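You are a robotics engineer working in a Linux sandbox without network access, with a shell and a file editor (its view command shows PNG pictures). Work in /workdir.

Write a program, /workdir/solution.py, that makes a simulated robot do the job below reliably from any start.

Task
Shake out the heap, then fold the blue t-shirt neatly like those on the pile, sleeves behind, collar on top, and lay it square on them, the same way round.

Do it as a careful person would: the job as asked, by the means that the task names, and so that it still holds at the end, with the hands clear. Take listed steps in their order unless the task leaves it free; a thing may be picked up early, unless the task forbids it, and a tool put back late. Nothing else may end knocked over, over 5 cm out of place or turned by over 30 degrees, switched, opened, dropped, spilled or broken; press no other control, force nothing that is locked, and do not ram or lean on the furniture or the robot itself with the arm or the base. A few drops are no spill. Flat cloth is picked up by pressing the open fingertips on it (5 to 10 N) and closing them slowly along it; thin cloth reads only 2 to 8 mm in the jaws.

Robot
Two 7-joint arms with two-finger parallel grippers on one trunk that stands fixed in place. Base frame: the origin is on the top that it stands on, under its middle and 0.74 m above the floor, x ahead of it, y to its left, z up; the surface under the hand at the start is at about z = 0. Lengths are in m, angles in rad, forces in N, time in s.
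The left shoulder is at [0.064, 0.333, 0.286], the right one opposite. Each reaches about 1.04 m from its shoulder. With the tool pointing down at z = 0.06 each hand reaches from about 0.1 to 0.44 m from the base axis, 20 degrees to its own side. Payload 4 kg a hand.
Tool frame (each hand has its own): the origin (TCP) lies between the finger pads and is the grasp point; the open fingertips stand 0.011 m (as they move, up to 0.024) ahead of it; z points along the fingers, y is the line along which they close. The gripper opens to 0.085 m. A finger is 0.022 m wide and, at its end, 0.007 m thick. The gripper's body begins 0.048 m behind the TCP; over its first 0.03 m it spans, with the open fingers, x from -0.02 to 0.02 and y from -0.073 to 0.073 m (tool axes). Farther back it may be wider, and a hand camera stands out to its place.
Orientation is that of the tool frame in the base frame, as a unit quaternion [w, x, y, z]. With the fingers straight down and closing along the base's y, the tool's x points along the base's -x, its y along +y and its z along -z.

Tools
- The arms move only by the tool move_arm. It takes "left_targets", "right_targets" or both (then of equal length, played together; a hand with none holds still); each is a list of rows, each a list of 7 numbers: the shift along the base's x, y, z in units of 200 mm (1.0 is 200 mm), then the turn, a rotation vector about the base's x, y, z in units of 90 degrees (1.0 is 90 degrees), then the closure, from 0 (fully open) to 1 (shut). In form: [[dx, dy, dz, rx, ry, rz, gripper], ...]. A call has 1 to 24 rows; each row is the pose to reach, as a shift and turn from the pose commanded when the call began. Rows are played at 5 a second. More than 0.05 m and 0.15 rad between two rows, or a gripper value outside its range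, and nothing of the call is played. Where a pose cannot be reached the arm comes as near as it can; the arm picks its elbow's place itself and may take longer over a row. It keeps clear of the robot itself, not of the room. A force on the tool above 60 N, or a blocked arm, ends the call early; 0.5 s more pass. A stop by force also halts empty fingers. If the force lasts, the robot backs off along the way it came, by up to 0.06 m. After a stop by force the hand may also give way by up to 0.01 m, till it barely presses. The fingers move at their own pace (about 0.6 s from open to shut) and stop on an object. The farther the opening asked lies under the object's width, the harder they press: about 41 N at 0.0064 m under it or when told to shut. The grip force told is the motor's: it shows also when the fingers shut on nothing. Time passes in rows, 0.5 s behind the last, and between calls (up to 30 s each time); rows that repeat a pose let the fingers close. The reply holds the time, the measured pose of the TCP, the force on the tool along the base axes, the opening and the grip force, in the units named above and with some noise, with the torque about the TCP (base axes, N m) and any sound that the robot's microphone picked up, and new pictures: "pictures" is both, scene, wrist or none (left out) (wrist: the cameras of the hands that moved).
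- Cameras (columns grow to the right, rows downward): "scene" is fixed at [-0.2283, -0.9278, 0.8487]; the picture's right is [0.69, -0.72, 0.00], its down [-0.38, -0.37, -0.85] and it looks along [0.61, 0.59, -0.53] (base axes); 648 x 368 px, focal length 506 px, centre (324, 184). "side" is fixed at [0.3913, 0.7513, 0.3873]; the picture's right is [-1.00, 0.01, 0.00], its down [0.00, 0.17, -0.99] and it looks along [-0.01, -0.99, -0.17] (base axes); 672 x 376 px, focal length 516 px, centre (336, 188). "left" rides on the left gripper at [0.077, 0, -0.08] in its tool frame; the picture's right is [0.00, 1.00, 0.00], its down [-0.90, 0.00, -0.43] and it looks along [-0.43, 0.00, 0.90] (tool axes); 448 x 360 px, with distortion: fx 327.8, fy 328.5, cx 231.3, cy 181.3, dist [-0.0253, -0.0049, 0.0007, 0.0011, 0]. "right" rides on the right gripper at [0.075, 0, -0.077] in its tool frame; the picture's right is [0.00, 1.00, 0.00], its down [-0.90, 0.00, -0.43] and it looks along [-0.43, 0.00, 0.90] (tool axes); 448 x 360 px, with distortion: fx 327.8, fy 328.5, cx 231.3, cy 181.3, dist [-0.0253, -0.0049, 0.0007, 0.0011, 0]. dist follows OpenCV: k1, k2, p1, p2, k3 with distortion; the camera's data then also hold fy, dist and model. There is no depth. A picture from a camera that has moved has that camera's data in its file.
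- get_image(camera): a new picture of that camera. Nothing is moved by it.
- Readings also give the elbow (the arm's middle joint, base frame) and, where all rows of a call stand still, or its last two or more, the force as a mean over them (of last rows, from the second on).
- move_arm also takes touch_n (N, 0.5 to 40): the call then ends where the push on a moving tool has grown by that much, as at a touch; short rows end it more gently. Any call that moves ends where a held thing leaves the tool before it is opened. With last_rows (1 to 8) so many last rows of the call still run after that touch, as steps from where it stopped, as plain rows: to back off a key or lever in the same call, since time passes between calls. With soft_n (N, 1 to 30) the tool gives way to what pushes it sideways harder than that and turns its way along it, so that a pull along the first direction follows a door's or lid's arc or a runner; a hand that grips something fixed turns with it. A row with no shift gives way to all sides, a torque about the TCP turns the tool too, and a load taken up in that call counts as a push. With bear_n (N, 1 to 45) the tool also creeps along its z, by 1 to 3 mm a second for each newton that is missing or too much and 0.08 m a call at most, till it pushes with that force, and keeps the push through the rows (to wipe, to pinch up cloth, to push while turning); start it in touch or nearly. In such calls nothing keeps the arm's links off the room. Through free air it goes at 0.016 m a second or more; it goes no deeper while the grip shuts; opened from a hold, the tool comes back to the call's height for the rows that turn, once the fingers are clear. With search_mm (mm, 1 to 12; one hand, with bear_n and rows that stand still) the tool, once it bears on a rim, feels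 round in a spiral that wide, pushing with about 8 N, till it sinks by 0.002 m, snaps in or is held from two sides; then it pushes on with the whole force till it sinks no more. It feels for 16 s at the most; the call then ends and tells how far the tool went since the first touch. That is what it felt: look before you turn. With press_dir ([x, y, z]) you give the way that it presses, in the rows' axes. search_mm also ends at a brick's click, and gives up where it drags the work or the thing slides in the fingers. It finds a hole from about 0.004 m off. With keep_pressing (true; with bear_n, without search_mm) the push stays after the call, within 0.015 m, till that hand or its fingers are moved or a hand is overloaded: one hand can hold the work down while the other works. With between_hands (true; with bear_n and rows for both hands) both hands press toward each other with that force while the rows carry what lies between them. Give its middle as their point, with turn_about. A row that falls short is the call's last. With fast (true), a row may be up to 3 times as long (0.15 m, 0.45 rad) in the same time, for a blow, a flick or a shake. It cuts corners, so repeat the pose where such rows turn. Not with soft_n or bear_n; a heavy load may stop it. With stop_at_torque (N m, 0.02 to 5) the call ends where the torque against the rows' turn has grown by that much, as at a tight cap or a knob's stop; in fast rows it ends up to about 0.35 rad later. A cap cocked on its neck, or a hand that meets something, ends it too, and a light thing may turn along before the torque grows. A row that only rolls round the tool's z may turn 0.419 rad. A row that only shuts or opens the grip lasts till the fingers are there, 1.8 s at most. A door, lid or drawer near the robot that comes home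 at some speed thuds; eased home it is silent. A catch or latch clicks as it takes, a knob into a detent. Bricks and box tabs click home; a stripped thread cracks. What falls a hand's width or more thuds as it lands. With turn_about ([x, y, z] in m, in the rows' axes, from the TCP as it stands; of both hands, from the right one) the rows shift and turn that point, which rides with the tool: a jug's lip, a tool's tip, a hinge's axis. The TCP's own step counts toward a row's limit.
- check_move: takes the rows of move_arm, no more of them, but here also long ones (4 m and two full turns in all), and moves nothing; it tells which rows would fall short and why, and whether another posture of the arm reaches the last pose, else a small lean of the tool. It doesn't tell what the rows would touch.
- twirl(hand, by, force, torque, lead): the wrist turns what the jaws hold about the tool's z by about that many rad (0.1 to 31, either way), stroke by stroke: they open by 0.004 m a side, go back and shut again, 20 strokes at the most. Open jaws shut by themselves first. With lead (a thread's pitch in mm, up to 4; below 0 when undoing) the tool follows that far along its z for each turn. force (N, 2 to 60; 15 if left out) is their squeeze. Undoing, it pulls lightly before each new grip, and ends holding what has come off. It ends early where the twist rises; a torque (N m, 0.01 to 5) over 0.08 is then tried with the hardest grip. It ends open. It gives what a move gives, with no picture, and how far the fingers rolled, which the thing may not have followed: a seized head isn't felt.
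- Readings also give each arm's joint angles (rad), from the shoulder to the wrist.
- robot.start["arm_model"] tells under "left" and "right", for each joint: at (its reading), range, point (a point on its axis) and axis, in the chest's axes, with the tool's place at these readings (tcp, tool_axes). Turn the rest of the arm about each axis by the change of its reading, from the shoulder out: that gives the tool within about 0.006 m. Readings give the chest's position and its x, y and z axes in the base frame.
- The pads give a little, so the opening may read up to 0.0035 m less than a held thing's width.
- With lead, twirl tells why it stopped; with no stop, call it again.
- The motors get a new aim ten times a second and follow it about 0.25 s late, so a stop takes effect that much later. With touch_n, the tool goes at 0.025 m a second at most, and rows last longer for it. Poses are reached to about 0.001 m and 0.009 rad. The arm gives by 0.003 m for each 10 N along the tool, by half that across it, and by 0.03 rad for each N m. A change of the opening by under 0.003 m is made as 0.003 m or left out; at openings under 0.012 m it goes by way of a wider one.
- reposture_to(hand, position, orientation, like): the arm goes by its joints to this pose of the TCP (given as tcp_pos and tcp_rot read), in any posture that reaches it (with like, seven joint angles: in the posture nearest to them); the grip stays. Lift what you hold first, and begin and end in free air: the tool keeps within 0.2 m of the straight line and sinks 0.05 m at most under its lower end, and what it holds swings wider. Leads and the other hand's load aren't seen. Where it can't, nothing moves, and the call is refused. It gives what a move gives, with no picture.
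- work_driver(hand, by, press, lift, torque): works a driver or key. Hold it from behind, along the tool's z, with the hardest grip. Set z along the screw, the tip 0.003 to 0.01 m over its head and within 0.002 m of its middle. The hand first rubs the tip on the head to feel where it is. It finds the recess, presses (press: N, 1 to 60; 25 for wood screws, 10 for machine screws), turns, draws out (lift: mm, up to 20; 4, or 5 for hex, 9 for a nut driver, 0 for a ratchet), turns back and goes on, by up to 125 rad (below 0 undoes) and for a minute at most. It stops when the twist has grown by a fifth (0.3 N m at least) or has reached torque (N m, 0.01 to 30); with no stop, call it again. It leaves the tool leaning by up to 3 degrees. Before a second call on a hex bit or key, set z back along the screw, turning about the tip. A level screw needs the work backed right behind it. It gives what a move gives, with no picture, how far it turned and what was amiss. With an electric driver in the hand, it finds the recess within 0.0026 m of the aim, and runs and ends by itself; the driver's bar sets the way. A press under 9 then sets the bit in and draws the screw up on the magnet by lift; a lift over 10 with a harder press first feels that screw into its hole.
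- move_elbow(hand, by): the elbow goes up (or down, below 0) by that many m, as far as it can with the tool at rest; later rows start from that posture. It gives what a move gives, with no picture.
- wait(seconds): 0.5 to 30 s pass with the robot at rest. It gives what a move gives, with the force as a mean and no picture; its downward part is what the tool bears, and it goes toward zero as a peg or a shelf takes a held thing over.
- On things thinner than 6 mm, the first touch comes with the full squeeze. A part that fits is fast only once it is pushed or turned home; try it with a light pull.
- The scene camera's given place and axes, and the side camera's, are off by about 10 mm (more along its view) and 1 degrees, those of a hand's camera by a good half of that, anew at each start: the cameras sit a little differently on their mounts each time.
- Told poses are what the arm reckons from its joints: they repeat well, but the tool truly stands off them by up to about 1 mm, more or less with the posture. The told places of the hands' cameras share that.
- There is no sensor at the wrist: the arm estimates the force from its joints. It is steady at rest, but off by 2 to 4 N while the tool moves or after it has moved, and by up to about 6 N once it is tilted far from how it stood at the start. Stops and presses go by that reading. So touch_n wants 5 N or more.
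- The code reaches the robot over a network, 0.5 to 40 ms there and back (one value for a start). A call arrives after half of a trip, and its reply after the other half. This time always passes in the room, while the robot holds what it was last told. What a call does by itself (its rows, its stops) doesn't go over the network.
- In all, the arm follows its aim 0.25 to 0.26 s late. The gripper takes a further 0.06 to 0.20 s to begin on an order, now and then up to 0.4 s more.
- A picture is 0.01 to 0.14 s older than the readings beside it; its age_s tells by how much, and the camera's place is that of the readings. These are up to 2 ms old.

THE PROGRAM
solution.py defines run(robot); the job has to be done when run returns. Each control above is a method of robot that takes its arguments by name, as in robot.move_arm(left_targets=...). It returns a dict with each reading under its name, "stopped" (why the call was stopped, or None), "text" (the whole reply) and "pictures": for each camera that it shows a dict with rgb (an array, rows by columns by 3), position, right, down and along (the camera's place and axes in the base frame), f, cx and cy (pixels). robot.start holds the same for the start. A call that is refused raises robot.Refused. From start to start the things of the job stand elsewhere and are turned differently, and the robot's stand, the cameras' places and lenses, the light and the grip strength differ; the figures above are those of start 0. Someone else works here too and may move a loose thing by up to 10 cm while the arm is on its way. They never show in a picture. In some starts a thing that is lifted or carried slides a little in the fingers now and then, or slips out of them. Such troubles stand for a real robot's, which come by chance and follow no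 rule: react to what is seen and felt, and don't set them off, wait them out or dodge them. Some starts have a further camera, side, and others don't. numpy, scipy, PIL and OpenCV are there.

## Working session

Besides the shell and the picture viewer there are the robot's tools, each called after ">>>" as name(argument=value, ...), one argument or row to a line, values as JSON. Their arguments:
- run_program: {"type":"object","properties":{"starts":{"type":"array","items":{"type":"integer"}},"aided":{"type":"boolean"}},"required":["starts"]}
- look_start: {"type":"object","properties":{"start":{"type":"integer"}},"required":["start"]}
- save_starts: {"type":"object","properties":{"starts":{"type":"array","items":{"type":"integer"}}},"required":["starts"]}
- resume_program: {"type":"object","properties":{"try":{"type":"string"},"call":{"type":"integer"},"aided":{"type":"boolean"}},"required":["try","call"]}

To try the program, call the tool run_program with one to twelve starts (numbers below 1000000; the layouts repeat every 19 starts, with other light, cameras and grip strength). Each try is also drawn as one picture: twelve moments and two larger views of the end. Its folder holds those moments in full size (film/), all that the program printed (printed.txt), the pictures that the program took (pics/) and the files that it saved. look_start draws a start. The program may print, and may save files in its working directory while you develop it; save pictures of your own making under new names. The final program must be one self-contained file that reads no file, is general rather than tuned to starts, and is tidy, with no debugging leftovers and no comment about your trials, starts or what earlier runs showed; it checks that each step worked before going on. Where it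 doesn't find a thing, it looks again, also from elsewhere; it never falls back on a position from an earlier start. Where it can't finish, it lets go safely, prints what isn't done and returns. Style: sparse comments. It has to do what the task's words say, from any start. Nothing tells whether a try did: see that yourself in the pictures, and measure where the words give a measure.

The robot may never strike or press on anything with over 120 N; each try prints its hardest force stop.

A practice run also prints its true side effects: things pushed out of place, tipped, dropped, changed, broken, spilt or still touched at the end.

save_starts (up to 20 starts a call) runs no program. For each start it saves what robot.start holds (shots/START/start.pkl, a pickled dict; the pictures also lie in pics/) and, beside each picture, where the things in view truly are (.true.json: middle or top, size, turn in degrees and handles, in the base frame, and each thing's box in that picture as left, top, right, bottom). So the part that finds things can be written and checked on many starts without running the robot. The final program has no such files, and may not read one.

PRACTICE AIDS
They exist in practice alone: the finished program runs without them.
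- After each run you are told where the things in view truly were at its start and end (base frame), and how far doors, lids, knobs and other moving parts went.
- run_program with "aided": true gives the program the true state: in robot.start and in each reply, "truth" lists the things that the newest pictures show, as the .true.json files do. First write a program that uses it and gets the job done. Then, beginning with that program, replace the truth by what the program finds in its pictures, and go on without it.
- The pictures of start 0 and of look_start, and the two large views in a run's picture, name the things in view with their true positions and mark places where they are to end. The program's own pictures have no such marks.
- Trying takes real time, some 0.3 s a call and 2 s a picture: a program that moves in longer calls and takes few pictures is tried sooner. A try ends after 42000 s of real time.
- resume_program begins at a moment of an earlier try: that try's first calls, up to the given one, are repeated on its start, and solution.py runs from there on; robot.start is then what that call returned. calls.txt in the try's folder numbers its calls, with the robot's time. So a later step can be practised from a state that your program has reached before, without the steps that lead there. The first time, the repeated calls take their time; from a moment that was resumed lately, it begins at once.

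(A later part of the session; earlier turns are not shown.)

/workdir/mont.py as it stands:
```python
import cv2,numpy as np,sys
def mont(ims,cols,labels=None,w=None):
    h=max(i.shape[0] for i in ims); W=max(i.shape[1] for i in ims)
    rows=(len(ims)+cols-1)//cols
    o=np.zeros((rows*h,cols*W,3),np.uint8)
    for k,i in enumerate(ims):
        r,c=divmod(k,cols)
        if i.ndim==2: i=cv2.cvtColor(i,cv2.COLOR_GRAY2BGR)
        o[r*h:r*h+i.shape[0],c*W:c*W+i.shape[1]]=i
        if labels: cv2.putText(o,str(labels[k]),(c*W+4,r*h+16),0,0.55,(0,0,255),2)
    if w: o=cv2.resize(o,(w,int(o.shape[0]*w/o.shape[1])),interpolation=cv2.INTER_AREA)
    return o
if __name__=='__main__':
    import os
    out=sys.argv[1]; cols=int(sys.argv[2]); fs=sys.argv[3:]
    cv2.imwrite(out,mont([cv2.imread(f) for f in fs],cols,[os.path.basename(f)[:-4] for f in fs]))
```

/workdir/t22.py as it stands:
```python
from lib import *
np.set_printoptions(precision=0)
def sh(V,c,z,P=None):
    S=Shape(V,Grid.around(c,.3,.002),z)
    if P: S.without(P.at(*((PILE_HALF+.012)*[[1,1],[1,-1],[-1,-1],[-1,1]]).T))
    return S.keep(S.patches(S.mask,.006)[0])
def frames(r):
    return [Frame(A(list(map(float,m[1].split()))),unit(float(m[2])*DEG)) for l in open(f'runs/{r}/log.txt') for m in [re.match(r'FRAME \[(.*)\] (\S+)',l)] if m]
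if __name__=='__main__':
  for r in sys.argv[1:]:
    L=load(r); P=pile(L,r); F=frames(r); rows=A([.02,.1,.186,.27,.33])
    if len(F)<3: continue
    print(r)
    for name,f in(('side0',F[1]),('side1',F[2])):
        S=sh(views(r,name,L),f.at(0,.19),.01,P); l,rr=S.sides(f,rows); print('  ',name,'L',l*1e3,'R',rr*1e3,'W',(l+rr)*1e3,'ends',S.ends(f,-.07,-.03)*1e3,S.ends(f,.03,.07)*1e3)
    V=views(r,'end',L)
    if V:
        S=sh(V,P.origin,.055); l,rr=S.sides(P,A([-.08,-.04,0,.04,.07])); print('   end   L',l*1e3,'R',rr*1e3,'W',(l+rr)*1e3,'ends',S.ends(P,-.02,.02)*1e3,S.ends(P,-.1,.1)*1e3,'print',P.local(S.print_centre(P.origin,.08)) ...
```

View /workdir/v/a.png

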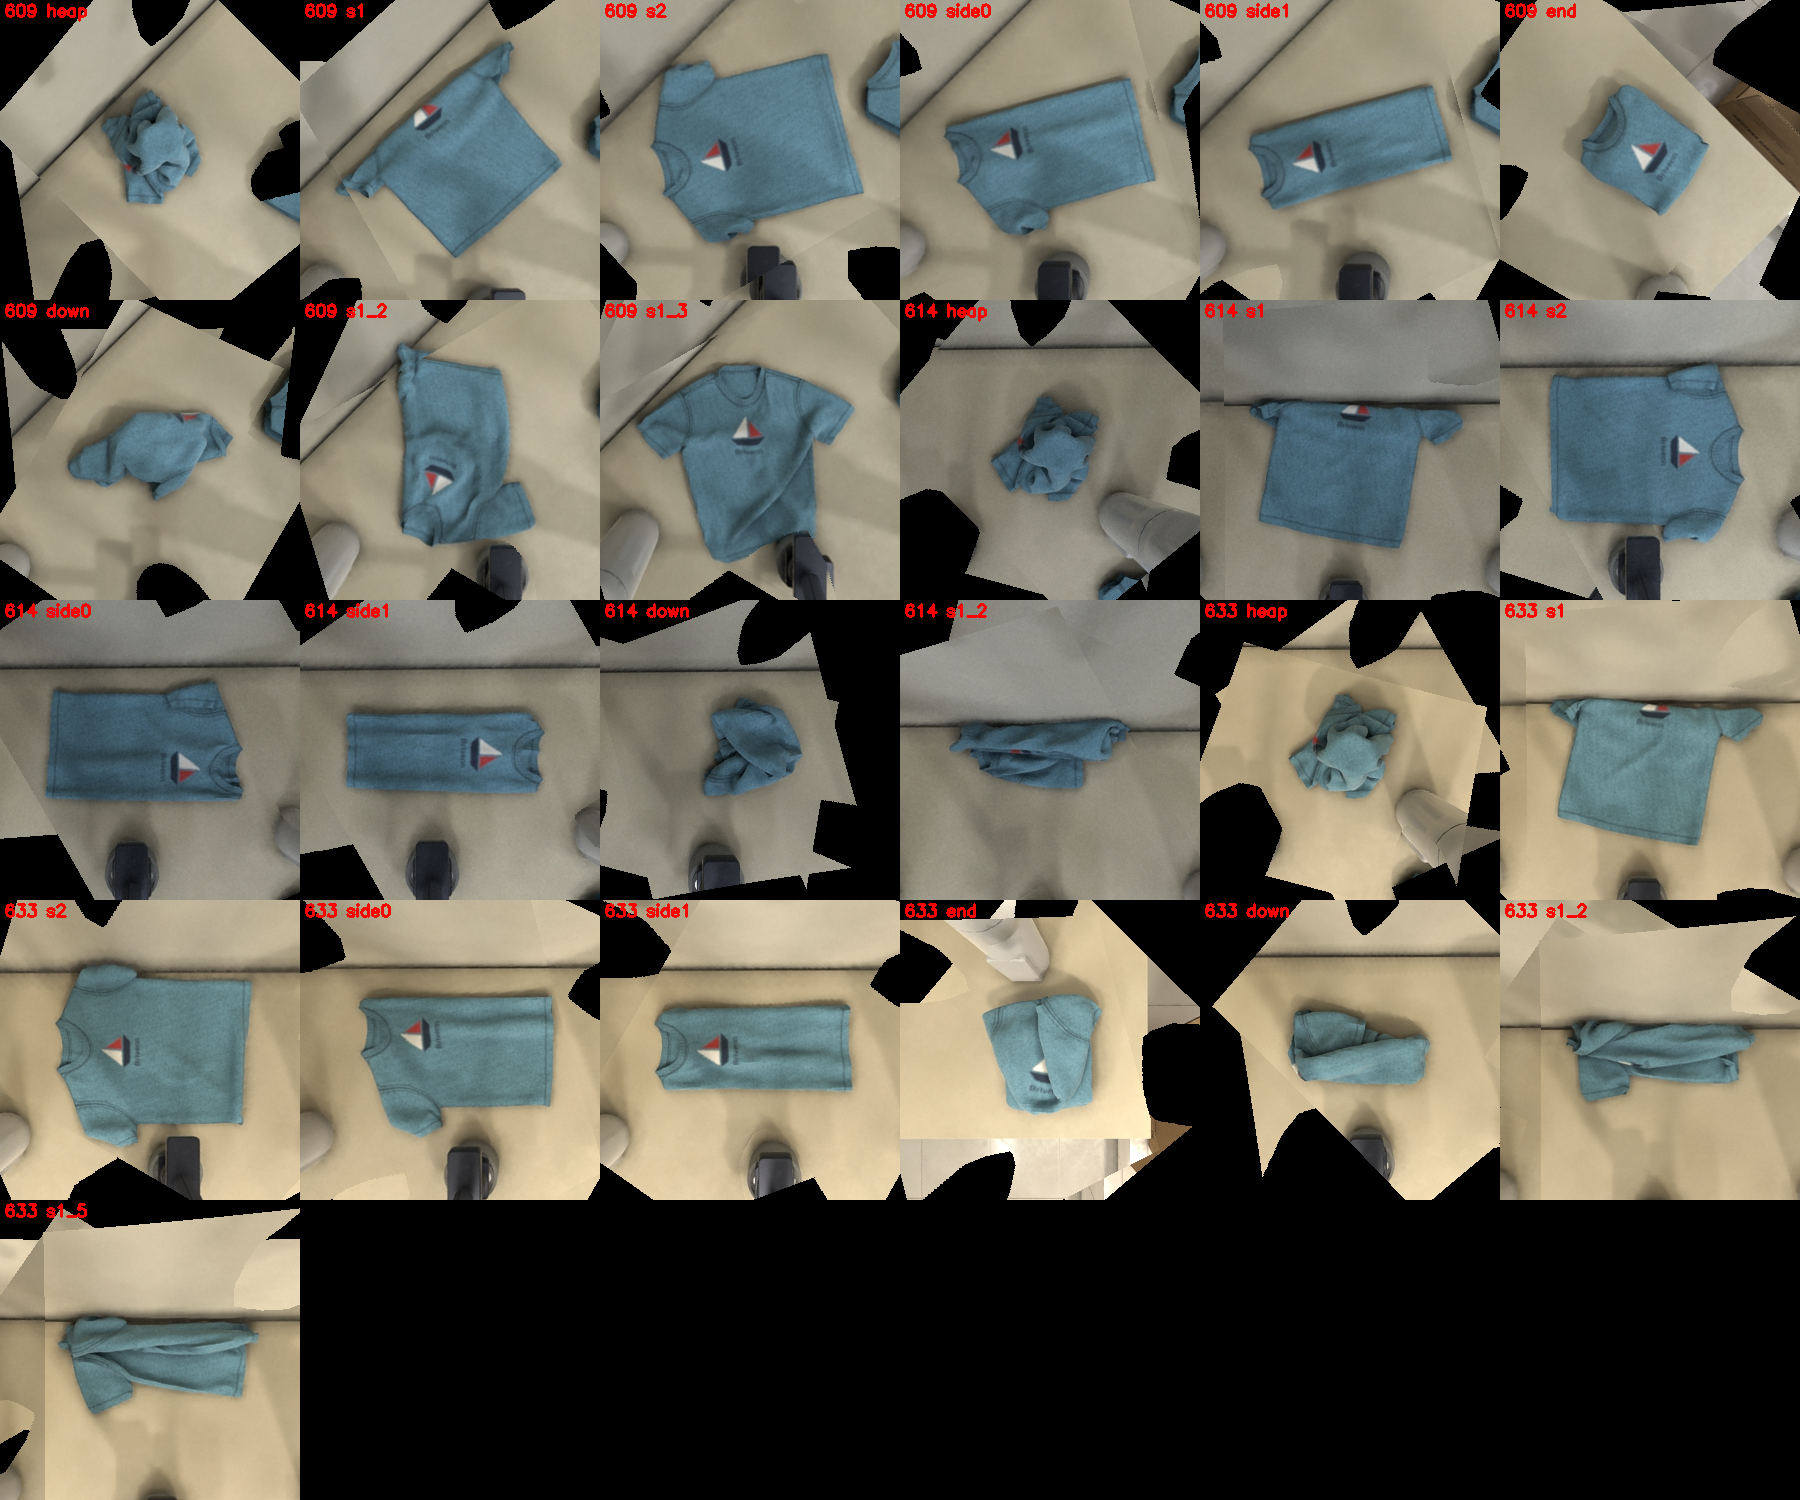

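```bash
cd /workdir && for r in 614 633; do echo == $r; grep -E "^(PILE|PLACES|SURVEY)" runs/022_start$r/log.txt | cut -c1-200; awk '/ACTION end/{f=1} /ACTION s1_2/{f=0} f' runs/022_start$r/log.txt | cut -c1-330 | head -40; done
```

```text
== 614
SURVEY cpu 0.8 [-0.136 -0.378] 5.1 [ 0.178 -0.175] (array([1.   , 0.009]), np.float64(0.396)) []
PILE cpu 0.5 [-0.139 -0.377] 5.3 0.038560478394918656 [ 0.003 -0.001  0.007 -0.002 -0.005 -0.   ]
PLACES cpu 0.7 0.0 [('23.1', '[0.23  0.163] -90.0'), ('24.4', '[ 0.23  -0.162] 90.0')]
PILE cpu 0.5 [-0.14  -0.377] 5.0 0.038560478394918656 [ 0.002 -0.002  0.007  0.001 -0.008 -0.001]
ACTION end
FRAME [0.226 0.167] -90.6
#118 t=270.3 move_arm r10 2.9s/10 | l [-0.17   0.146  0.274] F[-1  0  0] w0.0000 q[ 2.6  0.   0.1  2.   0.1  1.2 -0.3] | r [ 0.274 -0.418  0.397] F[0 1 0] w0.0852 q[ 0.4 -0.5  0.4  1.9  0.2  1.4 -0. ] 
#119 t=273.0 reposture r0 2.7s/10 | r [ 0.273 -0.418  0.397] F[-1  0  1] w0.0852 q[-0.4 -0.4  0.   1.9 -0.   1.4  0.4] 
#120 t=274.1 move_arm r3 1.1s/4 | l [-0.17   0.138  0.274] F[-1  0 -1] w0.0000 q[ 2.6  0.   0.1  1.9  0.   1.2 -0.2] | r [ 0.181 -0.511  0.381] F[2 1 0] w0.0852 q[-0.4 -0.4  0.4  1.9  0.1  1.4  0.7] 
#121 t=276.6 reposture r0 2.5s/9 | r [ 0.181 -0.511  0.38 ] F[1 1 0] w0.0852 q[-1.1 -0.3  0.   1.9 -0.1  1.4  1.1] 
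#122 t=277.9 move_arm r4 1.3s/5 | l [-0.168  0.126  0.274] F[-2  0  0] w0.0000 q[ 2.5  0.1  0.1  1.9  0.   1.2 -0.1] | r [ 0.01  -0.523  0.356] F[ 2  0 -1] w0.0852 q[-1.2 -0.4  0.5  2.   0.1  1.5  1.6] 
#123 t=280.5 reposture r0 2.6s/8 | r [ 0.01  -0.524  0.357] F[0 0 1] w0.0852 q[-1.9 -0.3  0.1  1.9 -0.1  1.5  1.9] 
#124 t=282.1 move_arm r5 1.6s/5 | l [-0.165  0.103  0.274] F[0 0 0] w0.0000 q[ 2.5  0.1  0.1  1.9 -0.   1.2  0. ] | r [-0.103 -0.387  0.331] F[0 0 0] w0.0852 q[-2.1 -0.4  0.5  2.   0.1  1.5  2.3] 
FIT PILE_OUTLINE [-0.14  -0.377] 5.0 1.00
PILE cpu 0.5 [-0.14  -0.377] 5.0 0.038560478394918656 [ 0.002 -0.002  0.007  0.001 -0.008 -0.001]
PLAN cpu 0.1 0 ('right',) strain 0.1 cost 0.3
#126 t=288.4 move_arm r24 6.3s/23 | l [-0.167  0.125  0.277] F[-1 -2  1] w0.0000 q[ 2.5  0.1  0.2  1.9 -0.   1.2  0.1] | r [ 0.293 -0.127  0.215] F[ 2  0 -1] w0.0572 q[-1.5 -0.3 -2.   2.  -0.3  1.   1.9] 
#127 t=290.5 move_arm r7 2.1s/8 | l [-0.165  0.103  0.274] F[ 0 -1  1] w0.0000 q[ 2.5  0.1  0.1  1.9 -0.   1.2  0. ] | r [ 0.227 -0.019  0.139] F[ 2 -1  0] w0.0504 q[-1.5 -0.4 -2.4  2.  -0.4  0.8  2.6] 
MOVED False
#130 t=292.1 move_arm r4 1.6s/16 | r [ 0.227 -0.019  0.024] F[-1  1 12] w0.0512 q[-1.8 -0.7 -2.6  2.2 -0.7  0.5  2.8] 
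#131 t=293.4 move_arm r1 1.3s/35 | r [ 0.228 -0.018  0.027] F[0 0 9] w0.0064 q[-1.7 -0.7 -2.6  2.2 -0.7  0.5  2.8] 
#132 t=295.4 move_arm r7 2.0s/47 | r [ 0.227 -0.018  0.276] F[ 2 -1 -1] w0.0056 q[-1.3 -0.2 -2.2  1.8 -0.2  1.2  2.3] 
#133 t=297.7 move_arm r8 2.3s/56 | r [ 0.273 -0.274  0.277] F[ 0  1 -1] w0.0056 q[-1.6  0.3 -2.1  2.1  0.3  1.3  1.4] 
#134 t=299.3 reposture r0 1.6s/34 | r [ 0.274 -0.273  0.277] F[ 0 -1 -1] w0.0056 q[-1.3  0.5 -2.   2.1  0.4  1.4  1.2] 
REFUSED reposture_to it found no way there; nothing moved
#135 t=300.1 reposture r0 0.8s/17 | r [ 0.274 -0.273  0.277] F[ 0 -1 -1] w0.0056 q[-1.3  0.5 -2.   2.1  0.4  1.4  1.2] 
REFUSED reposture_to it found no way there; nothing moved
#136 t=301.2 move_arm r3 1.1s/25 | r [ 0.262 -0.348  0.277] F[ 1  1 -1] w0.0056 q[-1.6  0.6 -2.1  2.1  0.5  1.4  1. ] 
#137 t=302.1 reposture r0 0.9s/19 | r [ 0.263 -0.347  0.277] F[1 0 0] w0.0056 q[-1.5  0.6 -2.1  2.1  0.5  1.4  1. ] 
REFUSED reposture_to it found no way there; nothing moved
#138 t=303.0 reposture r0 0.9s/19 | r [ 0.262 -0.347  0.277] F[2 1 0] w0.0056 q[-1.5  0.6 -2.1  2.1  0.5  1.4  0.9] 
REFUSED reposture_to it found no way there; nothing moved
#139 t=304.1 move_arm r3 1.1s/26 | r [ 0.238 -0.411  0.278] F[1 0 0] w0.0052 q[-1.8  0.7 -2.1  2.1  0.5  1.5  0.8] 
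#140 t=305.0 reposture r0 0.9s/14 | r [ 0.238 -0.411  0.277] F[0 0 0] w0.0052 q[-1.8  0.7 -2.1  2.1  0.5  1.5  0.8] 
REFUSED reposture_to it found no way there; nothing moved
#141 t=305.8 reposture r0 0.8s/14 | r [ 0.239 -0.411  0.277] F[0 0 0] w0.0052 q[-1.7  0.7 -2.2  2.1  0.5  1.5  0.7] 
REFUSED reposture_to it found no way there; nothing moved
#142 t=307.4 move_arm r3 1.6s/30 | r [ 0.213 -0.475  0.278] F[ 0  0 -1] w0.0036 q[-2.   0.7 -2.1  2.1  0.6  1.6  0.6] 
#143 t=308.2 reposture r0 0.8s/16 | r [ 0.214 -0.475  0.277] F[ 0  0 -1] w0.0036 q[-2.   0.7 -2.1  2.1  0.6  1.6  0.6] 
REFUSED reposture_to it found no way there; nothing moved
#144 t=309.0 reposture r0 0.8s/15 | r [ 0.214 -0.475  0.277] F[ 0  0 -1] w0.0036 q[-2.   0.8 -2.1  2.1  0.6  1.6  0.6] 
REFUSED reposture_to it found no way there; nothing moved
#145 t=310.2 move_arm r3 1.2s/23 | r [ 0.161 -0.507  0.278] F[ 2  0 -1] w0.0036 q[-2.2  0.8 -2.1  2.1  0.6  1.6  0.5] 
#146 t=310.9 reposture r0 0.7s/15 | r [ 0.162 -0.507  0.278] F[ 1  0 -1] w0.0036 q[-2.2  0.8 -2.1  2.1  0.6  1.6  0.4] 
== 633
SURVEY cpu 0.7 [-0.142 -0.381] 4.2 [ 0.176 -0.188] (array([ 1.   , -0.009]), np.float64(0.399)) []
PILE cpu 0.3 [-0.139 -0.377] 4.2 0.0414076045647498 [ 0.001  0.002  0.001  0.003 -0.001 -0.   ]
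PLACES cpu 0.7 0.0 [('23.0', '[0.23  0.162] -90.0'), ('24.2', '[ 0.23  -0.163] 90.0')]
PILE cpu 0.7 [-0.14  -0.378] 4.7 0.0414076045647498 [0.001 0.002 0.001 0.003 0.001 0.   ]
ACTION end
FRAME [ 0.237 -0.162] 90.6
#106 t=219.1 move_arm r8 3.3s/13 | l [-0.177  0.129  0.355] F[ 1  0 -1] w0.0000 q[ 2.1  0.1 -0.4  1.6  0.1  1.5 -0.2] | r [ 0.279 -0.257  0.394] F[ 0 -3  1] w0.0845 q[ 1.4 -0.2  0.7  1.7  0.3  1.7 -2.3] 
#107 t=222.9 reposture r0 3.8s/16 | r [ 0.28  -0.259  0.394] F[ 0  0 -1] w0.0845 q[ 0.5 -0.2  0.   1.7  0.1  1.6 -2.1] 
#108 t=224.2 move_arm r4 1.3s/6 | l [-0.163  0.131  0.354] F[1 1 1] w0.0000 q[ 2.1  0.  -0.4  1.7  0.   1.5 -0.1] | r [ 0.255 -0.435  0.378] F[1 0 1] w0.0845 q[ 0.4 -0.4  0.5  1.9  0.3  1.5 -1.5] 
#109 t=228.6 reposture r0 4.4s/17 | r [ 0.255 -0.435  0.378] F[-1 -1  1] w0.0845 q[-1.1 -0.3 -0.4  1.9 -0.1  1.5 -0.8] 
#110 t=231.5 move_arm r10 2.9s/13 | l [-0.117  0.14   0.355] F[2 2 0] w0.0000 q[ 1.9 -0.1 -0.3  1.8 -0.1  1.4  0. ] | r [-0.12  -0.462  0.331] F[-1 -1  1] w0.0845 q[-1.3 -0.2  1.1  1.9  0.1  1.5  1. ] 
#111 t=235.4 reposture r0 3.9s/14 | r [-0.12  -0.462  0.331] F[0 1 1] w0.0845 q[-2.5 -0.1  0.1  1.9 -0.1  1.5  1.2] 
#112 t=236.6 move_arm r3 1.2s/4 | l [-0.115  0.124  0.354] F[ 2  0 -1] w0.0000 q[ 1.9 -0.1 -0.3  1.8 -0.   1.4  0. ] | r [-0.13  -0.412  0.332] F[0 0 1] w0.0845 q[-2.6 -0.3  0.2  2.  -0.   1.4  1.5] 
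FIT PILE_OUTLINE [-0.14  -0.378] 4.7 1.00
PILE cpu 0.7 [-0.14  -0.378] 4.7 0.0414076045647498 [0.001 0.002 0.001 0.003 0.001 0.   ]
PLAN cpu 0.0 0 ('right',) strain 0.1 cost 0.3
#114 t=240.1 move_arm r12 3.5s/13 | l [-0.143  0.124  0.363] F[ 2  0 -1] w0.0000 q[ 1.9 -0.  -0.4  1.7 -0.   1.5 -0.1] | r [ 0.285 -0.455  0.239] F[ 0 -1  1] w0.0725 q[-1.8 -0.1 -1.1  2.2 -0.2  1.   0. ] 
#115 t=244.4 reposture r0 4.3s/15 | r [ 0.285 -0.456  0.238] F[-1  0  1] w0.0725 q[-0.4 -0.1  0.2  2.2 -0.   1.  -0.2] 
#116 t=248.9 move_arm r18 4.5s/16 | l [-0.114  0.125  0.354] F[ 1  2 -1] w0.0000 q[ 1.9 -0.1 -0.3  1.8 -0.   1.4  0.1] | r [0.238 0.024 0.14 ] F[-1 -2  0] w0.0493 q[ 0.5  0.6 -0.9  1.9  0.6  0.9 -1.7] 
MOVED False
#119 t=252.1 reposture r0 3.2s/12 | r [0.238 0.023 0.14 ] F[ 0 -1  1] w0.0493 q[ 1.1  0.4 -0.   1.9  0.   0.8 -1.1] 
#120 t=253.4 move_arm r4 1.3s/15 | r [0.238 0.024 0.023] F[ 0 -2 10] w0.0495 q[ 1.1  0.7 -0.   2.   0.   0.4 -1.1] 
#121 t=254.8 move_arm r1 1.4s/28 | r [0.238 0.025 0.026] F[ 0 -1  8] w0.0040 q[ 1.1  0.7 -0.   2.   0.   0.5 -1.1] 
#122 t=257.4 move_arm r7 2.6s/69 | r [0.239 0.024 0.279] F[0 1 0] w0.0035 q[ 1.1  0.2 -0.   1.7 -0.   1.2 -1.1] 
#123 t=260.8 move_arm r10 3.4s/78 | r [ 0.251 -0.379  0.281] F[0 1 0] w0.0035 q[ 0.5 -0.3  0.6  2.2  0.1  1.3 -0.5] 
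#124 t=263.4 reposture r0 2.6s/58 | r [ 0.25  -0.378  0.28 ] F[1 0 1] w0.0035 q[ 0.1 -0.3  0.3  2.2  0.   1.2 -0.3] 
#125 t=265.2 reposture r0 1.8s/38 | r [ 0.249 -0.379  0.28 ] F[ 1 -1  0] w0.0035 q[-0.3 -0.2  0.   2.1 -0.   1.2 -0.2] 
#126 t=268.1 move_arm r8 2.9s/57 | r [ 0.008 -0.546  0.28 ] F[-1  0  0] w0.0035 q[-0.8 -0.2  0.9  2.1  0.1  1.3  0.5] 
#129 t=271.0 reposture r0 2.9s/55 | r [ 0.007 -0.547  0.28 ] F[ 0 -2  0] w0.0035 q[-1.3 -0.1  0.5  2.1  0.   1.3  0.6] 
#130 t=272.9 reposture r0 1.9s/35 | r [ 0.007 -0.546  0.28 ] F[-1 -1  0] w0.0035 q[-1.8 -0.1  0.1  2.  -0.   1.3  0.7] 
#131 t=275.7 move_arm r11 2.8s/79 | r [-0.22  -0.385  0.086] F[ 0 -1  1] w0.0035 q[-2.5  0.5  0.6  2.1 -0.4  0.8  1.9] 
#134 t=277.1 move_arm r3 1.4s/36 | r [-0.22  -0.385  0.092] F[-2  0  1] w0.0352 q[-2.5  0.5  0.6  2.1 -0.4  0.8  1.9] 
#135 t=278.0 move_arm r2 0.9s/11 | r [-0.22  -0.385  0.168] F[0 0 1] w0.0352 q[-2.4  0.3  0.7  2.1 -0.2  1.   1.7] 
#136 t=279.3 move_arm r4 1.3s/3 | l [-0.114  0.125  0.354] F[ 1  2 -1] w0.0000 q[ 1.9 -0.1 -0.3  1.8 -0.   1.4  0.1] | r [-0.131 -0.408  0.311] F[-2  0  0] w0.0853 q[-2.2 -0.3  0.5  2.1  0.1  1.3  1.3] 
#138 t=284.0 move_arm r20 4.7s/14 | l [-0.115  0.124  0.354] F[ 2 -1 -1] w0.0000 q[ 1.9 -0.1 -0.3  1.8 -0.   1.4  0.1] | r [-0.117 -0.4    0.31 ] F[0 1 1] w0.0853 q[-2.7 -0.3 -0.3  2.1  0.2  1.3 -1.6] 
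FAULTS ['it is not square']
LOOK end [[-0.109, -0.4, 0.042], [-0.107, -0.449, 0.042], [-0.047, -0.463, 0.025], [-0.036, -0.32, 0.022]] [-0.051, -0.423, 0.049] 0.25 0.091 [[-0.182, -0.441, 0.046], [-0.026, -0.443, 0.04], [-0.061, -0.265, 0.043], [-0.224, -0.353, 0.066]]
ACTION back
PLAN cpu 0.1 0 ('right',) strain 0.0 cost 2.0
#142 t=286.5 move_arm r8 2.5s/9 | l [-0.115  0.124  0.354] F[1 0 1] w0.0000 q[ 1.9 -0.1 -0.3  1.8 -0.   1.4  0.1] | r [-0.095 -0.375  0.167] F[0 0 1] w0.0395 q[-2.5  0.1  0.4  2.4 -0.1  0.9 -0.1] 
MOVED False
#145 t=287.9 move_arm r3 1.4s/27 | r [-0.096 -0.375  0.074] F[ 0 -2 15] w0.0405 q[-2.7  0.4  0.3  2.5 -0.3  0.6  0.2] 
#146 t=289.1 move_arm r1 1.2s/65 | r [-0.095 -0.376  0.076] F[ 2 -7 17] w0.0075 q[-2.7  0.4  0.3  2.5 -0.3  0.6  0.2] 
#147 t=291.4 move_arm r9 2.3s/91 | r [-0.094 -0.374  0.439] F[0 0 0] w0.0040 q[-2.5 -0.3  0.3  1.7  0.   1.9 -0.3] 
```

View /workdir/runs/022_start633/film.png

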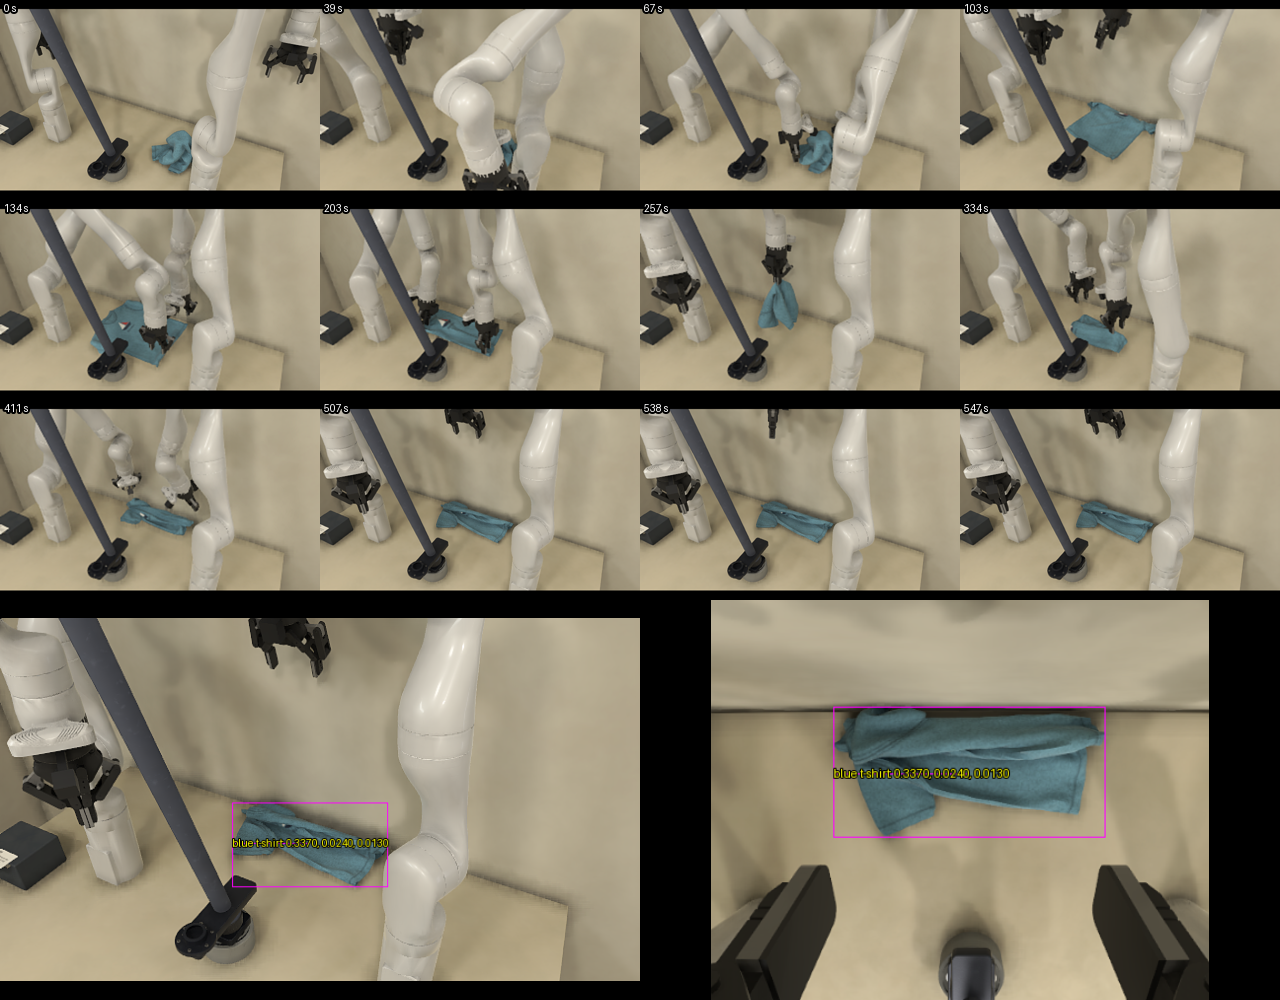

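```bash
cd /workdir && cat t34.py t41.py t15.py; grep -hE "^(TUCK|FAULTS)" runs/022_*/log.txt
```

```text
from lib import *
from t22 import sh
np.set_printoptions(precision=0)
ims=[];lab=[]
for r in sys.argv[1:]:
    L=load(r); P=logpile(r); V=views(r,'end',L)
    T=[t for l in L if l['name']=='end' for t in l['truth'] or [] if t['name']=='blue t-shirt']
    f=lambda q:(P.local(A(q)[...,:2])*1000).round().astype(int).tolist()
    S=sh(V,P.origin,.06); l,rr=S.sides(P,A([-.08,-.04,0,.04,.07])); lg=S.print_centre(P.origin,.08)
    print(r[:3],r[9:],'L',l*1e3,'R',rr*1e3,'W',(l+rr)*1e3,'ends',S.ends(P,-.1,.1)*1e3,'print',f(lg) if lg is not None else None,*(('own',f(T[-1]['own_corners']),'top',T[-1]['top_z']) if T else ()))
    M=A([-across(P.axis),P.axis]); c=P.origin
    for v in V[:2]:
        g=Grid((-.15,-.15),(.15,.15),.001); g.xy=c+g.xy@M
        im,ok=v.from_above(g,.06); im=np.ascontiguousarray(np.clip(im,0,255).astype('u1')[::-1,:,::-1])
        cv2.rectangle(im,(60,50),(240,250),(0,255,255),1); ims.append(im); lab.append(r[:3]+' '+r[9:])
cv2.imwrite('v/a.png',mont(ims,6,lab))
from lib import *
from t22 import sh
np.set_printoptions(precision=0)
for r in sys.argv[1:]:
    L=load(r); P=logpile(r); V=views(r,'end',L)
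    if not V: continue
    S=sh(V,P.origin,.06); q=P.local(S.points); lg=S.print_centre(P.origin,.08)
    lo,l2,h2,hi=np.percentile(q,[.05,2,98,99.95],axis=0)*1e3
    rect=cv2.minAreaRect(q.astype('f4')); 
    print(r[:3],r[9:],'size',hi-lo,'lo',lo,'hi',hi,'out',l2-lo,hi-h2,'fill %.2f %.2f'%(len(q)*4/np.prod(hi-lo),len(q)*4e-6/np.prod(rect[1])),'turn %.1f'%((rect[2]+45)%90-45),'print',P.local(lg)*1e3 if lg is not None else None)
for r in sys.argv[1:4]:
    L=load(r); P=logpile(r); S=sh(views(r,'pile',L),P.origin,.03);q=P.local(S.points)
    lo,l2,h2,hi=np.percentile(q,[.05,2,98,99.95],axis=0)*1e3; print('pile size',hi-lo,'out',l2-lo,hi-h2,'fill %.2f'%(len(q)*4/np.prod(hi-lo)),P.local(S.print_centre(P.origin,.08))*1e3)
import sys,pickle,numpy as np,show,cv2
from show import *
from mont import mont
A=np.array
ims=[];lab=[]
for r in sys.argv[1:]:
    L=load(r); 
    P=[t for l in L for t in l['truth'] or [] if t['name']=='folded blue t-shirt']; p=max(P[:4],key=lambda t:t['centre'][2])
    c=A(p['centre'][:2]); ax=unit((p['yaw']+90)*DEG); M=A([-across(ax),ax])
    T=[t for l in L if l['name']=='end' for t in l['truth'] or [] if t['name']=='blue t-shirt'][-1]
    f=lambda q:((A(q)[...,:2]-c)@M.T*1000).round().astype(int).tolist()
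    print(r,'corners',f(T['corners']),'own',f(T['own_corners']),'neck',f(T['neck']),'top',T['top_z'],{k:v for k,v in T.items() if k not in('name','corners','own_corners','neck','top_z','box','centre')})
    S=[l for l in L if l['name']=='end' and l['cam']=='right']
    for l in S[:1]:
        g=Grid((-.15,-.15),(.15,.15),.001); g.xy=c+g.xy@M
        im,ok=View(l['pic']).from_above(g,.055); im=np.ascontiguousarray(np.clip(im,0,255).astype('u1')[::-1,:,::-1])
        cv2.rectangle(im,(60,50),(240,250),(0,255,255),1); ims.append(im); lab.append(r[9:])
    for cam in('scene','side'):
        S=[l for l in L if l['name']=='end' and l['cam']==cam]; im=np.zeros((300,300,3),'u1')
        if S:
            v=View(S[0]['pic']); q3=np.append(c,.04); q=v.project(q3); R=.16*v.focal[0]/np.linalg.norm(q3-v.position); k=150/R
            im=cv2.warpAffine(v.rgb[:,:,::-1].copy(),np.array([[k,0,150-k*q[0]],[0,k,150-k*q[1]]]),(300,300),flags=cv2.INTER_CUBIC)
        ims.append(im); lab.append(cam)
print(p)
cv2.imwrite('v/a.png',mont(ims,6,lab))
TUCK [[19, 23, 26, 25, 17], [30, 25, 19, 20, 14]] -> [[19, 27, 27, 27, 27], [30, 38, 38, 38, 38]] strain 0.1 -> 0.0
FAULTS []
TUCK [[11, 14, 14, 14, 11], [19, 17, 14, 14, 11]] -> [[11, 19, 19, 19, 19], [19, 27, 27, 27, 27]] strain 0.2 -> 0.0
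FAULTS []
TUCK [[16, 16, 15, 15, 11], [15, 14, 13, 13, 11]] -> [[16, 24, 24, 24, 24], [15, 23, 23, 23, 23]] strain 0.0 -> 0.0
FAULTS []
TUCK [[14, 15, 14, 14, 15], [17, 15, 14, 14, 15]] -> [[14, 22, 22, 22, 22], [17, 25, 25, 25, 25]] strain 0.2 -> 0.0
FAULTS []
TUCK [[34, 32, 42, 41, 31], [13, 14, 12, 12, 14]] -> [[34, 42, 42, 42, 42], [13, 21, 21, 21, 21]] strain 0.1 -> 0.0
FAULTS []
TUCK [[16, 16, 16, 16, 15], [15, 14, 13, 13, 13]] -> [[16, 24, 24, 24, 24], [15, 23, 23, 23, 23]] strain 0.1 -> 0.0
FAULTS []
TUCK [[30, 31, 39, 38, 37], [19, 16, 8, 8, 10]] -> [[30, 38, 39, 39, 39], [18, 25, 26, 26, 27]] strain 0.0 -> 0.1
FAULTS []
TUCK [[31, 37, 59, 59, 37], [10, 10, 10, 10, 10]] -> [[31, 39, 59, 59, 59], [10, 18, 38, 38, 38]] strain 0.4 -> 0.0
FAULTS []
TUCK [[32, 27, 24, 23, 17], [16, 20, 21, 21, 13]] -> [[32, 40, 40, 40, 40], [16, 24, 24, 24, 24]] strain 0.1 -> 0.0
FAULTS []
FAULTS ['it is not square']
```

```bash
cd /workdir && R="022_start608 022_start609 022_start610 022_start611 022_start615 022_start617 022_start620 022_start623 022_start626"; python3 t41.py $R; python3 t34.py $R
```

```text
022 608 size [176. 194.] lo [ -97. -101.] hi [79. 93.] out [10.  6.] [ 6. 10.] fill 0.89 0.88 turn -1.0 print [ -3. -13.]
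022 609 size [171. 200.] lo [ -85. -103.] hi [86. 97.] out [7. 6.] [9. 9.] fill 0.90 0.89 turn -1.6 print [-3. -8.]
022 610 size [181. 199.] lo [ -83. -103.] hi [98. 96.] out [6. 6.] [ 9. 11.] fill 0.89 0.89 turn -1.3 print [-6. -7.]
022 611 size [173. 200.] lo [ -93. -107.] hi [80. 93.] out [9. 8.] [ 6. 10.] fill 0.89 0.88 turn -0.5 print [ -1. -16.]
022 615 size [175. 194.] lo [-83. -99.] hi [92. 94.] out [6. 5.] [ 9. 10.] fill 0.91 0.89 turn -2.4 print [  6. -10.]
022 617 size [166. 196.] lo [-85. -98.] hi [81. 98.] out [6. 5.] [ 7. 10.] fill 0.92 0.92 turn 1.2 print [-3. -6.]
022 620 size [166. 192.] lo [-83. -96.] hi [83. 96.] out [6. 5.] [ 6. 10.] fill 0.92 0.91 turn 1.0 print [-4. -8.]
022 623 size [164. 194.] lo [ -82. -100.] hi [82. 93.] out [5. 6.] [ 8. 11.] fill 0.91 0.91 turn -3.8 print [ -6. -13.]
022 626 size [188. 203.] lo [ -80. -107.] hi [108.  95.] out [6. 6.] [14. 14.] fill 0.84 0.84 turn -6.3 print [  1. -16.]
pile size [171. 188.] out [5. 6.] [7. 8.] fill 0.92 [ -2. -21.]
pile size [172. 189.] out [5. 6.] [6. 9.] fill 0.93 [ -3. -19.]
pile size [173. 190.] out [5. 6.] [6. 9.] fill 0.93 [ -4. -17.]
022 608 L [75. 75. 77. 80. 77.] R [76. 85. 89. 95. 97.] W [151. 160. 166. 175. 175.] ends [-100.   89.] print [-3, -13] own [[39, 65], [-43, 69], [-4, 38], [24, 28]] top 0.08
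022 609 L [76. 76. 81. 87. 81.] R [75. 78. 81. 84. 85.] W [150. 154. 162. 171. 166.] ends [-101.   95.] print [-3, -8] own [[22, 61], [-22, 50], [-4, 39], [14, 32]] top 0.081
022 610 L [78. 83. 92. 99. 97.] R [83. 79. 80. 81. 76.] W [161. 162. 172. 179. 174.] ends [-102.   93.] print [-6, -7] own [[43, 55], [-31, 51], [-29, 24], [-3, 31]] top 0.084
022 611 L [77. 75. 76. 80. 79.] R [76. 82. 86. 91. 94.] W [153. 157. 163. 171. 172.] ends [-105.   89.] print [-1, -16] own [[24, 65], [-38, 53], [3, 29], [13, 24]] top 0.082
022 615 L [81. 81. 86. 92. 88.] R [79. 79. 82. 82. 79.] W [160. 160. 169. 174. 167.] ends [-98.  91.] print [6, -10] own [[52, 63], [-46, 28], [-23, 20], [11, 27]] top 0.083
022 617 L [75. 76. 76. 81. 78.] R [75. 78. 82. 83. 85.] W [150. 154. 159. 164. 163.] ends [-97.  94.] print [-3, -6] own [[32, 62], [-17, 37], [-10, 21], [15, 39]] top 0.085
022 620 L [77. 78. 83. 83. 75.] R [76. 78. 80. 82. 84.] W [153. 156. 163. 165. 159.] ends [-95.  93.] print [-4, -8] own [[43, 70], [-24, 75], [3, 37], [16, 37]] top 0.078
022 623 L [72. 73. 79. 83. 81.] R [83. 79. 81. 77. 75.] W [154. 153. 160. 160. 156.] ends [-99.  89.] print [-6, -13] own [[24, 47], [-29, 45], [-5, 23], [34, 20]] top 0.084
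022 626 L [ 76.  84.  97. 108.  88.] R [75. 77. 80. 79. 77.] W [151. 161. 177. 188. 165.] ends [-106.   90.] print [1, -16] own [[75, 63], [-28, 49], [-2, 18], [17, 32]] top 0.081
```

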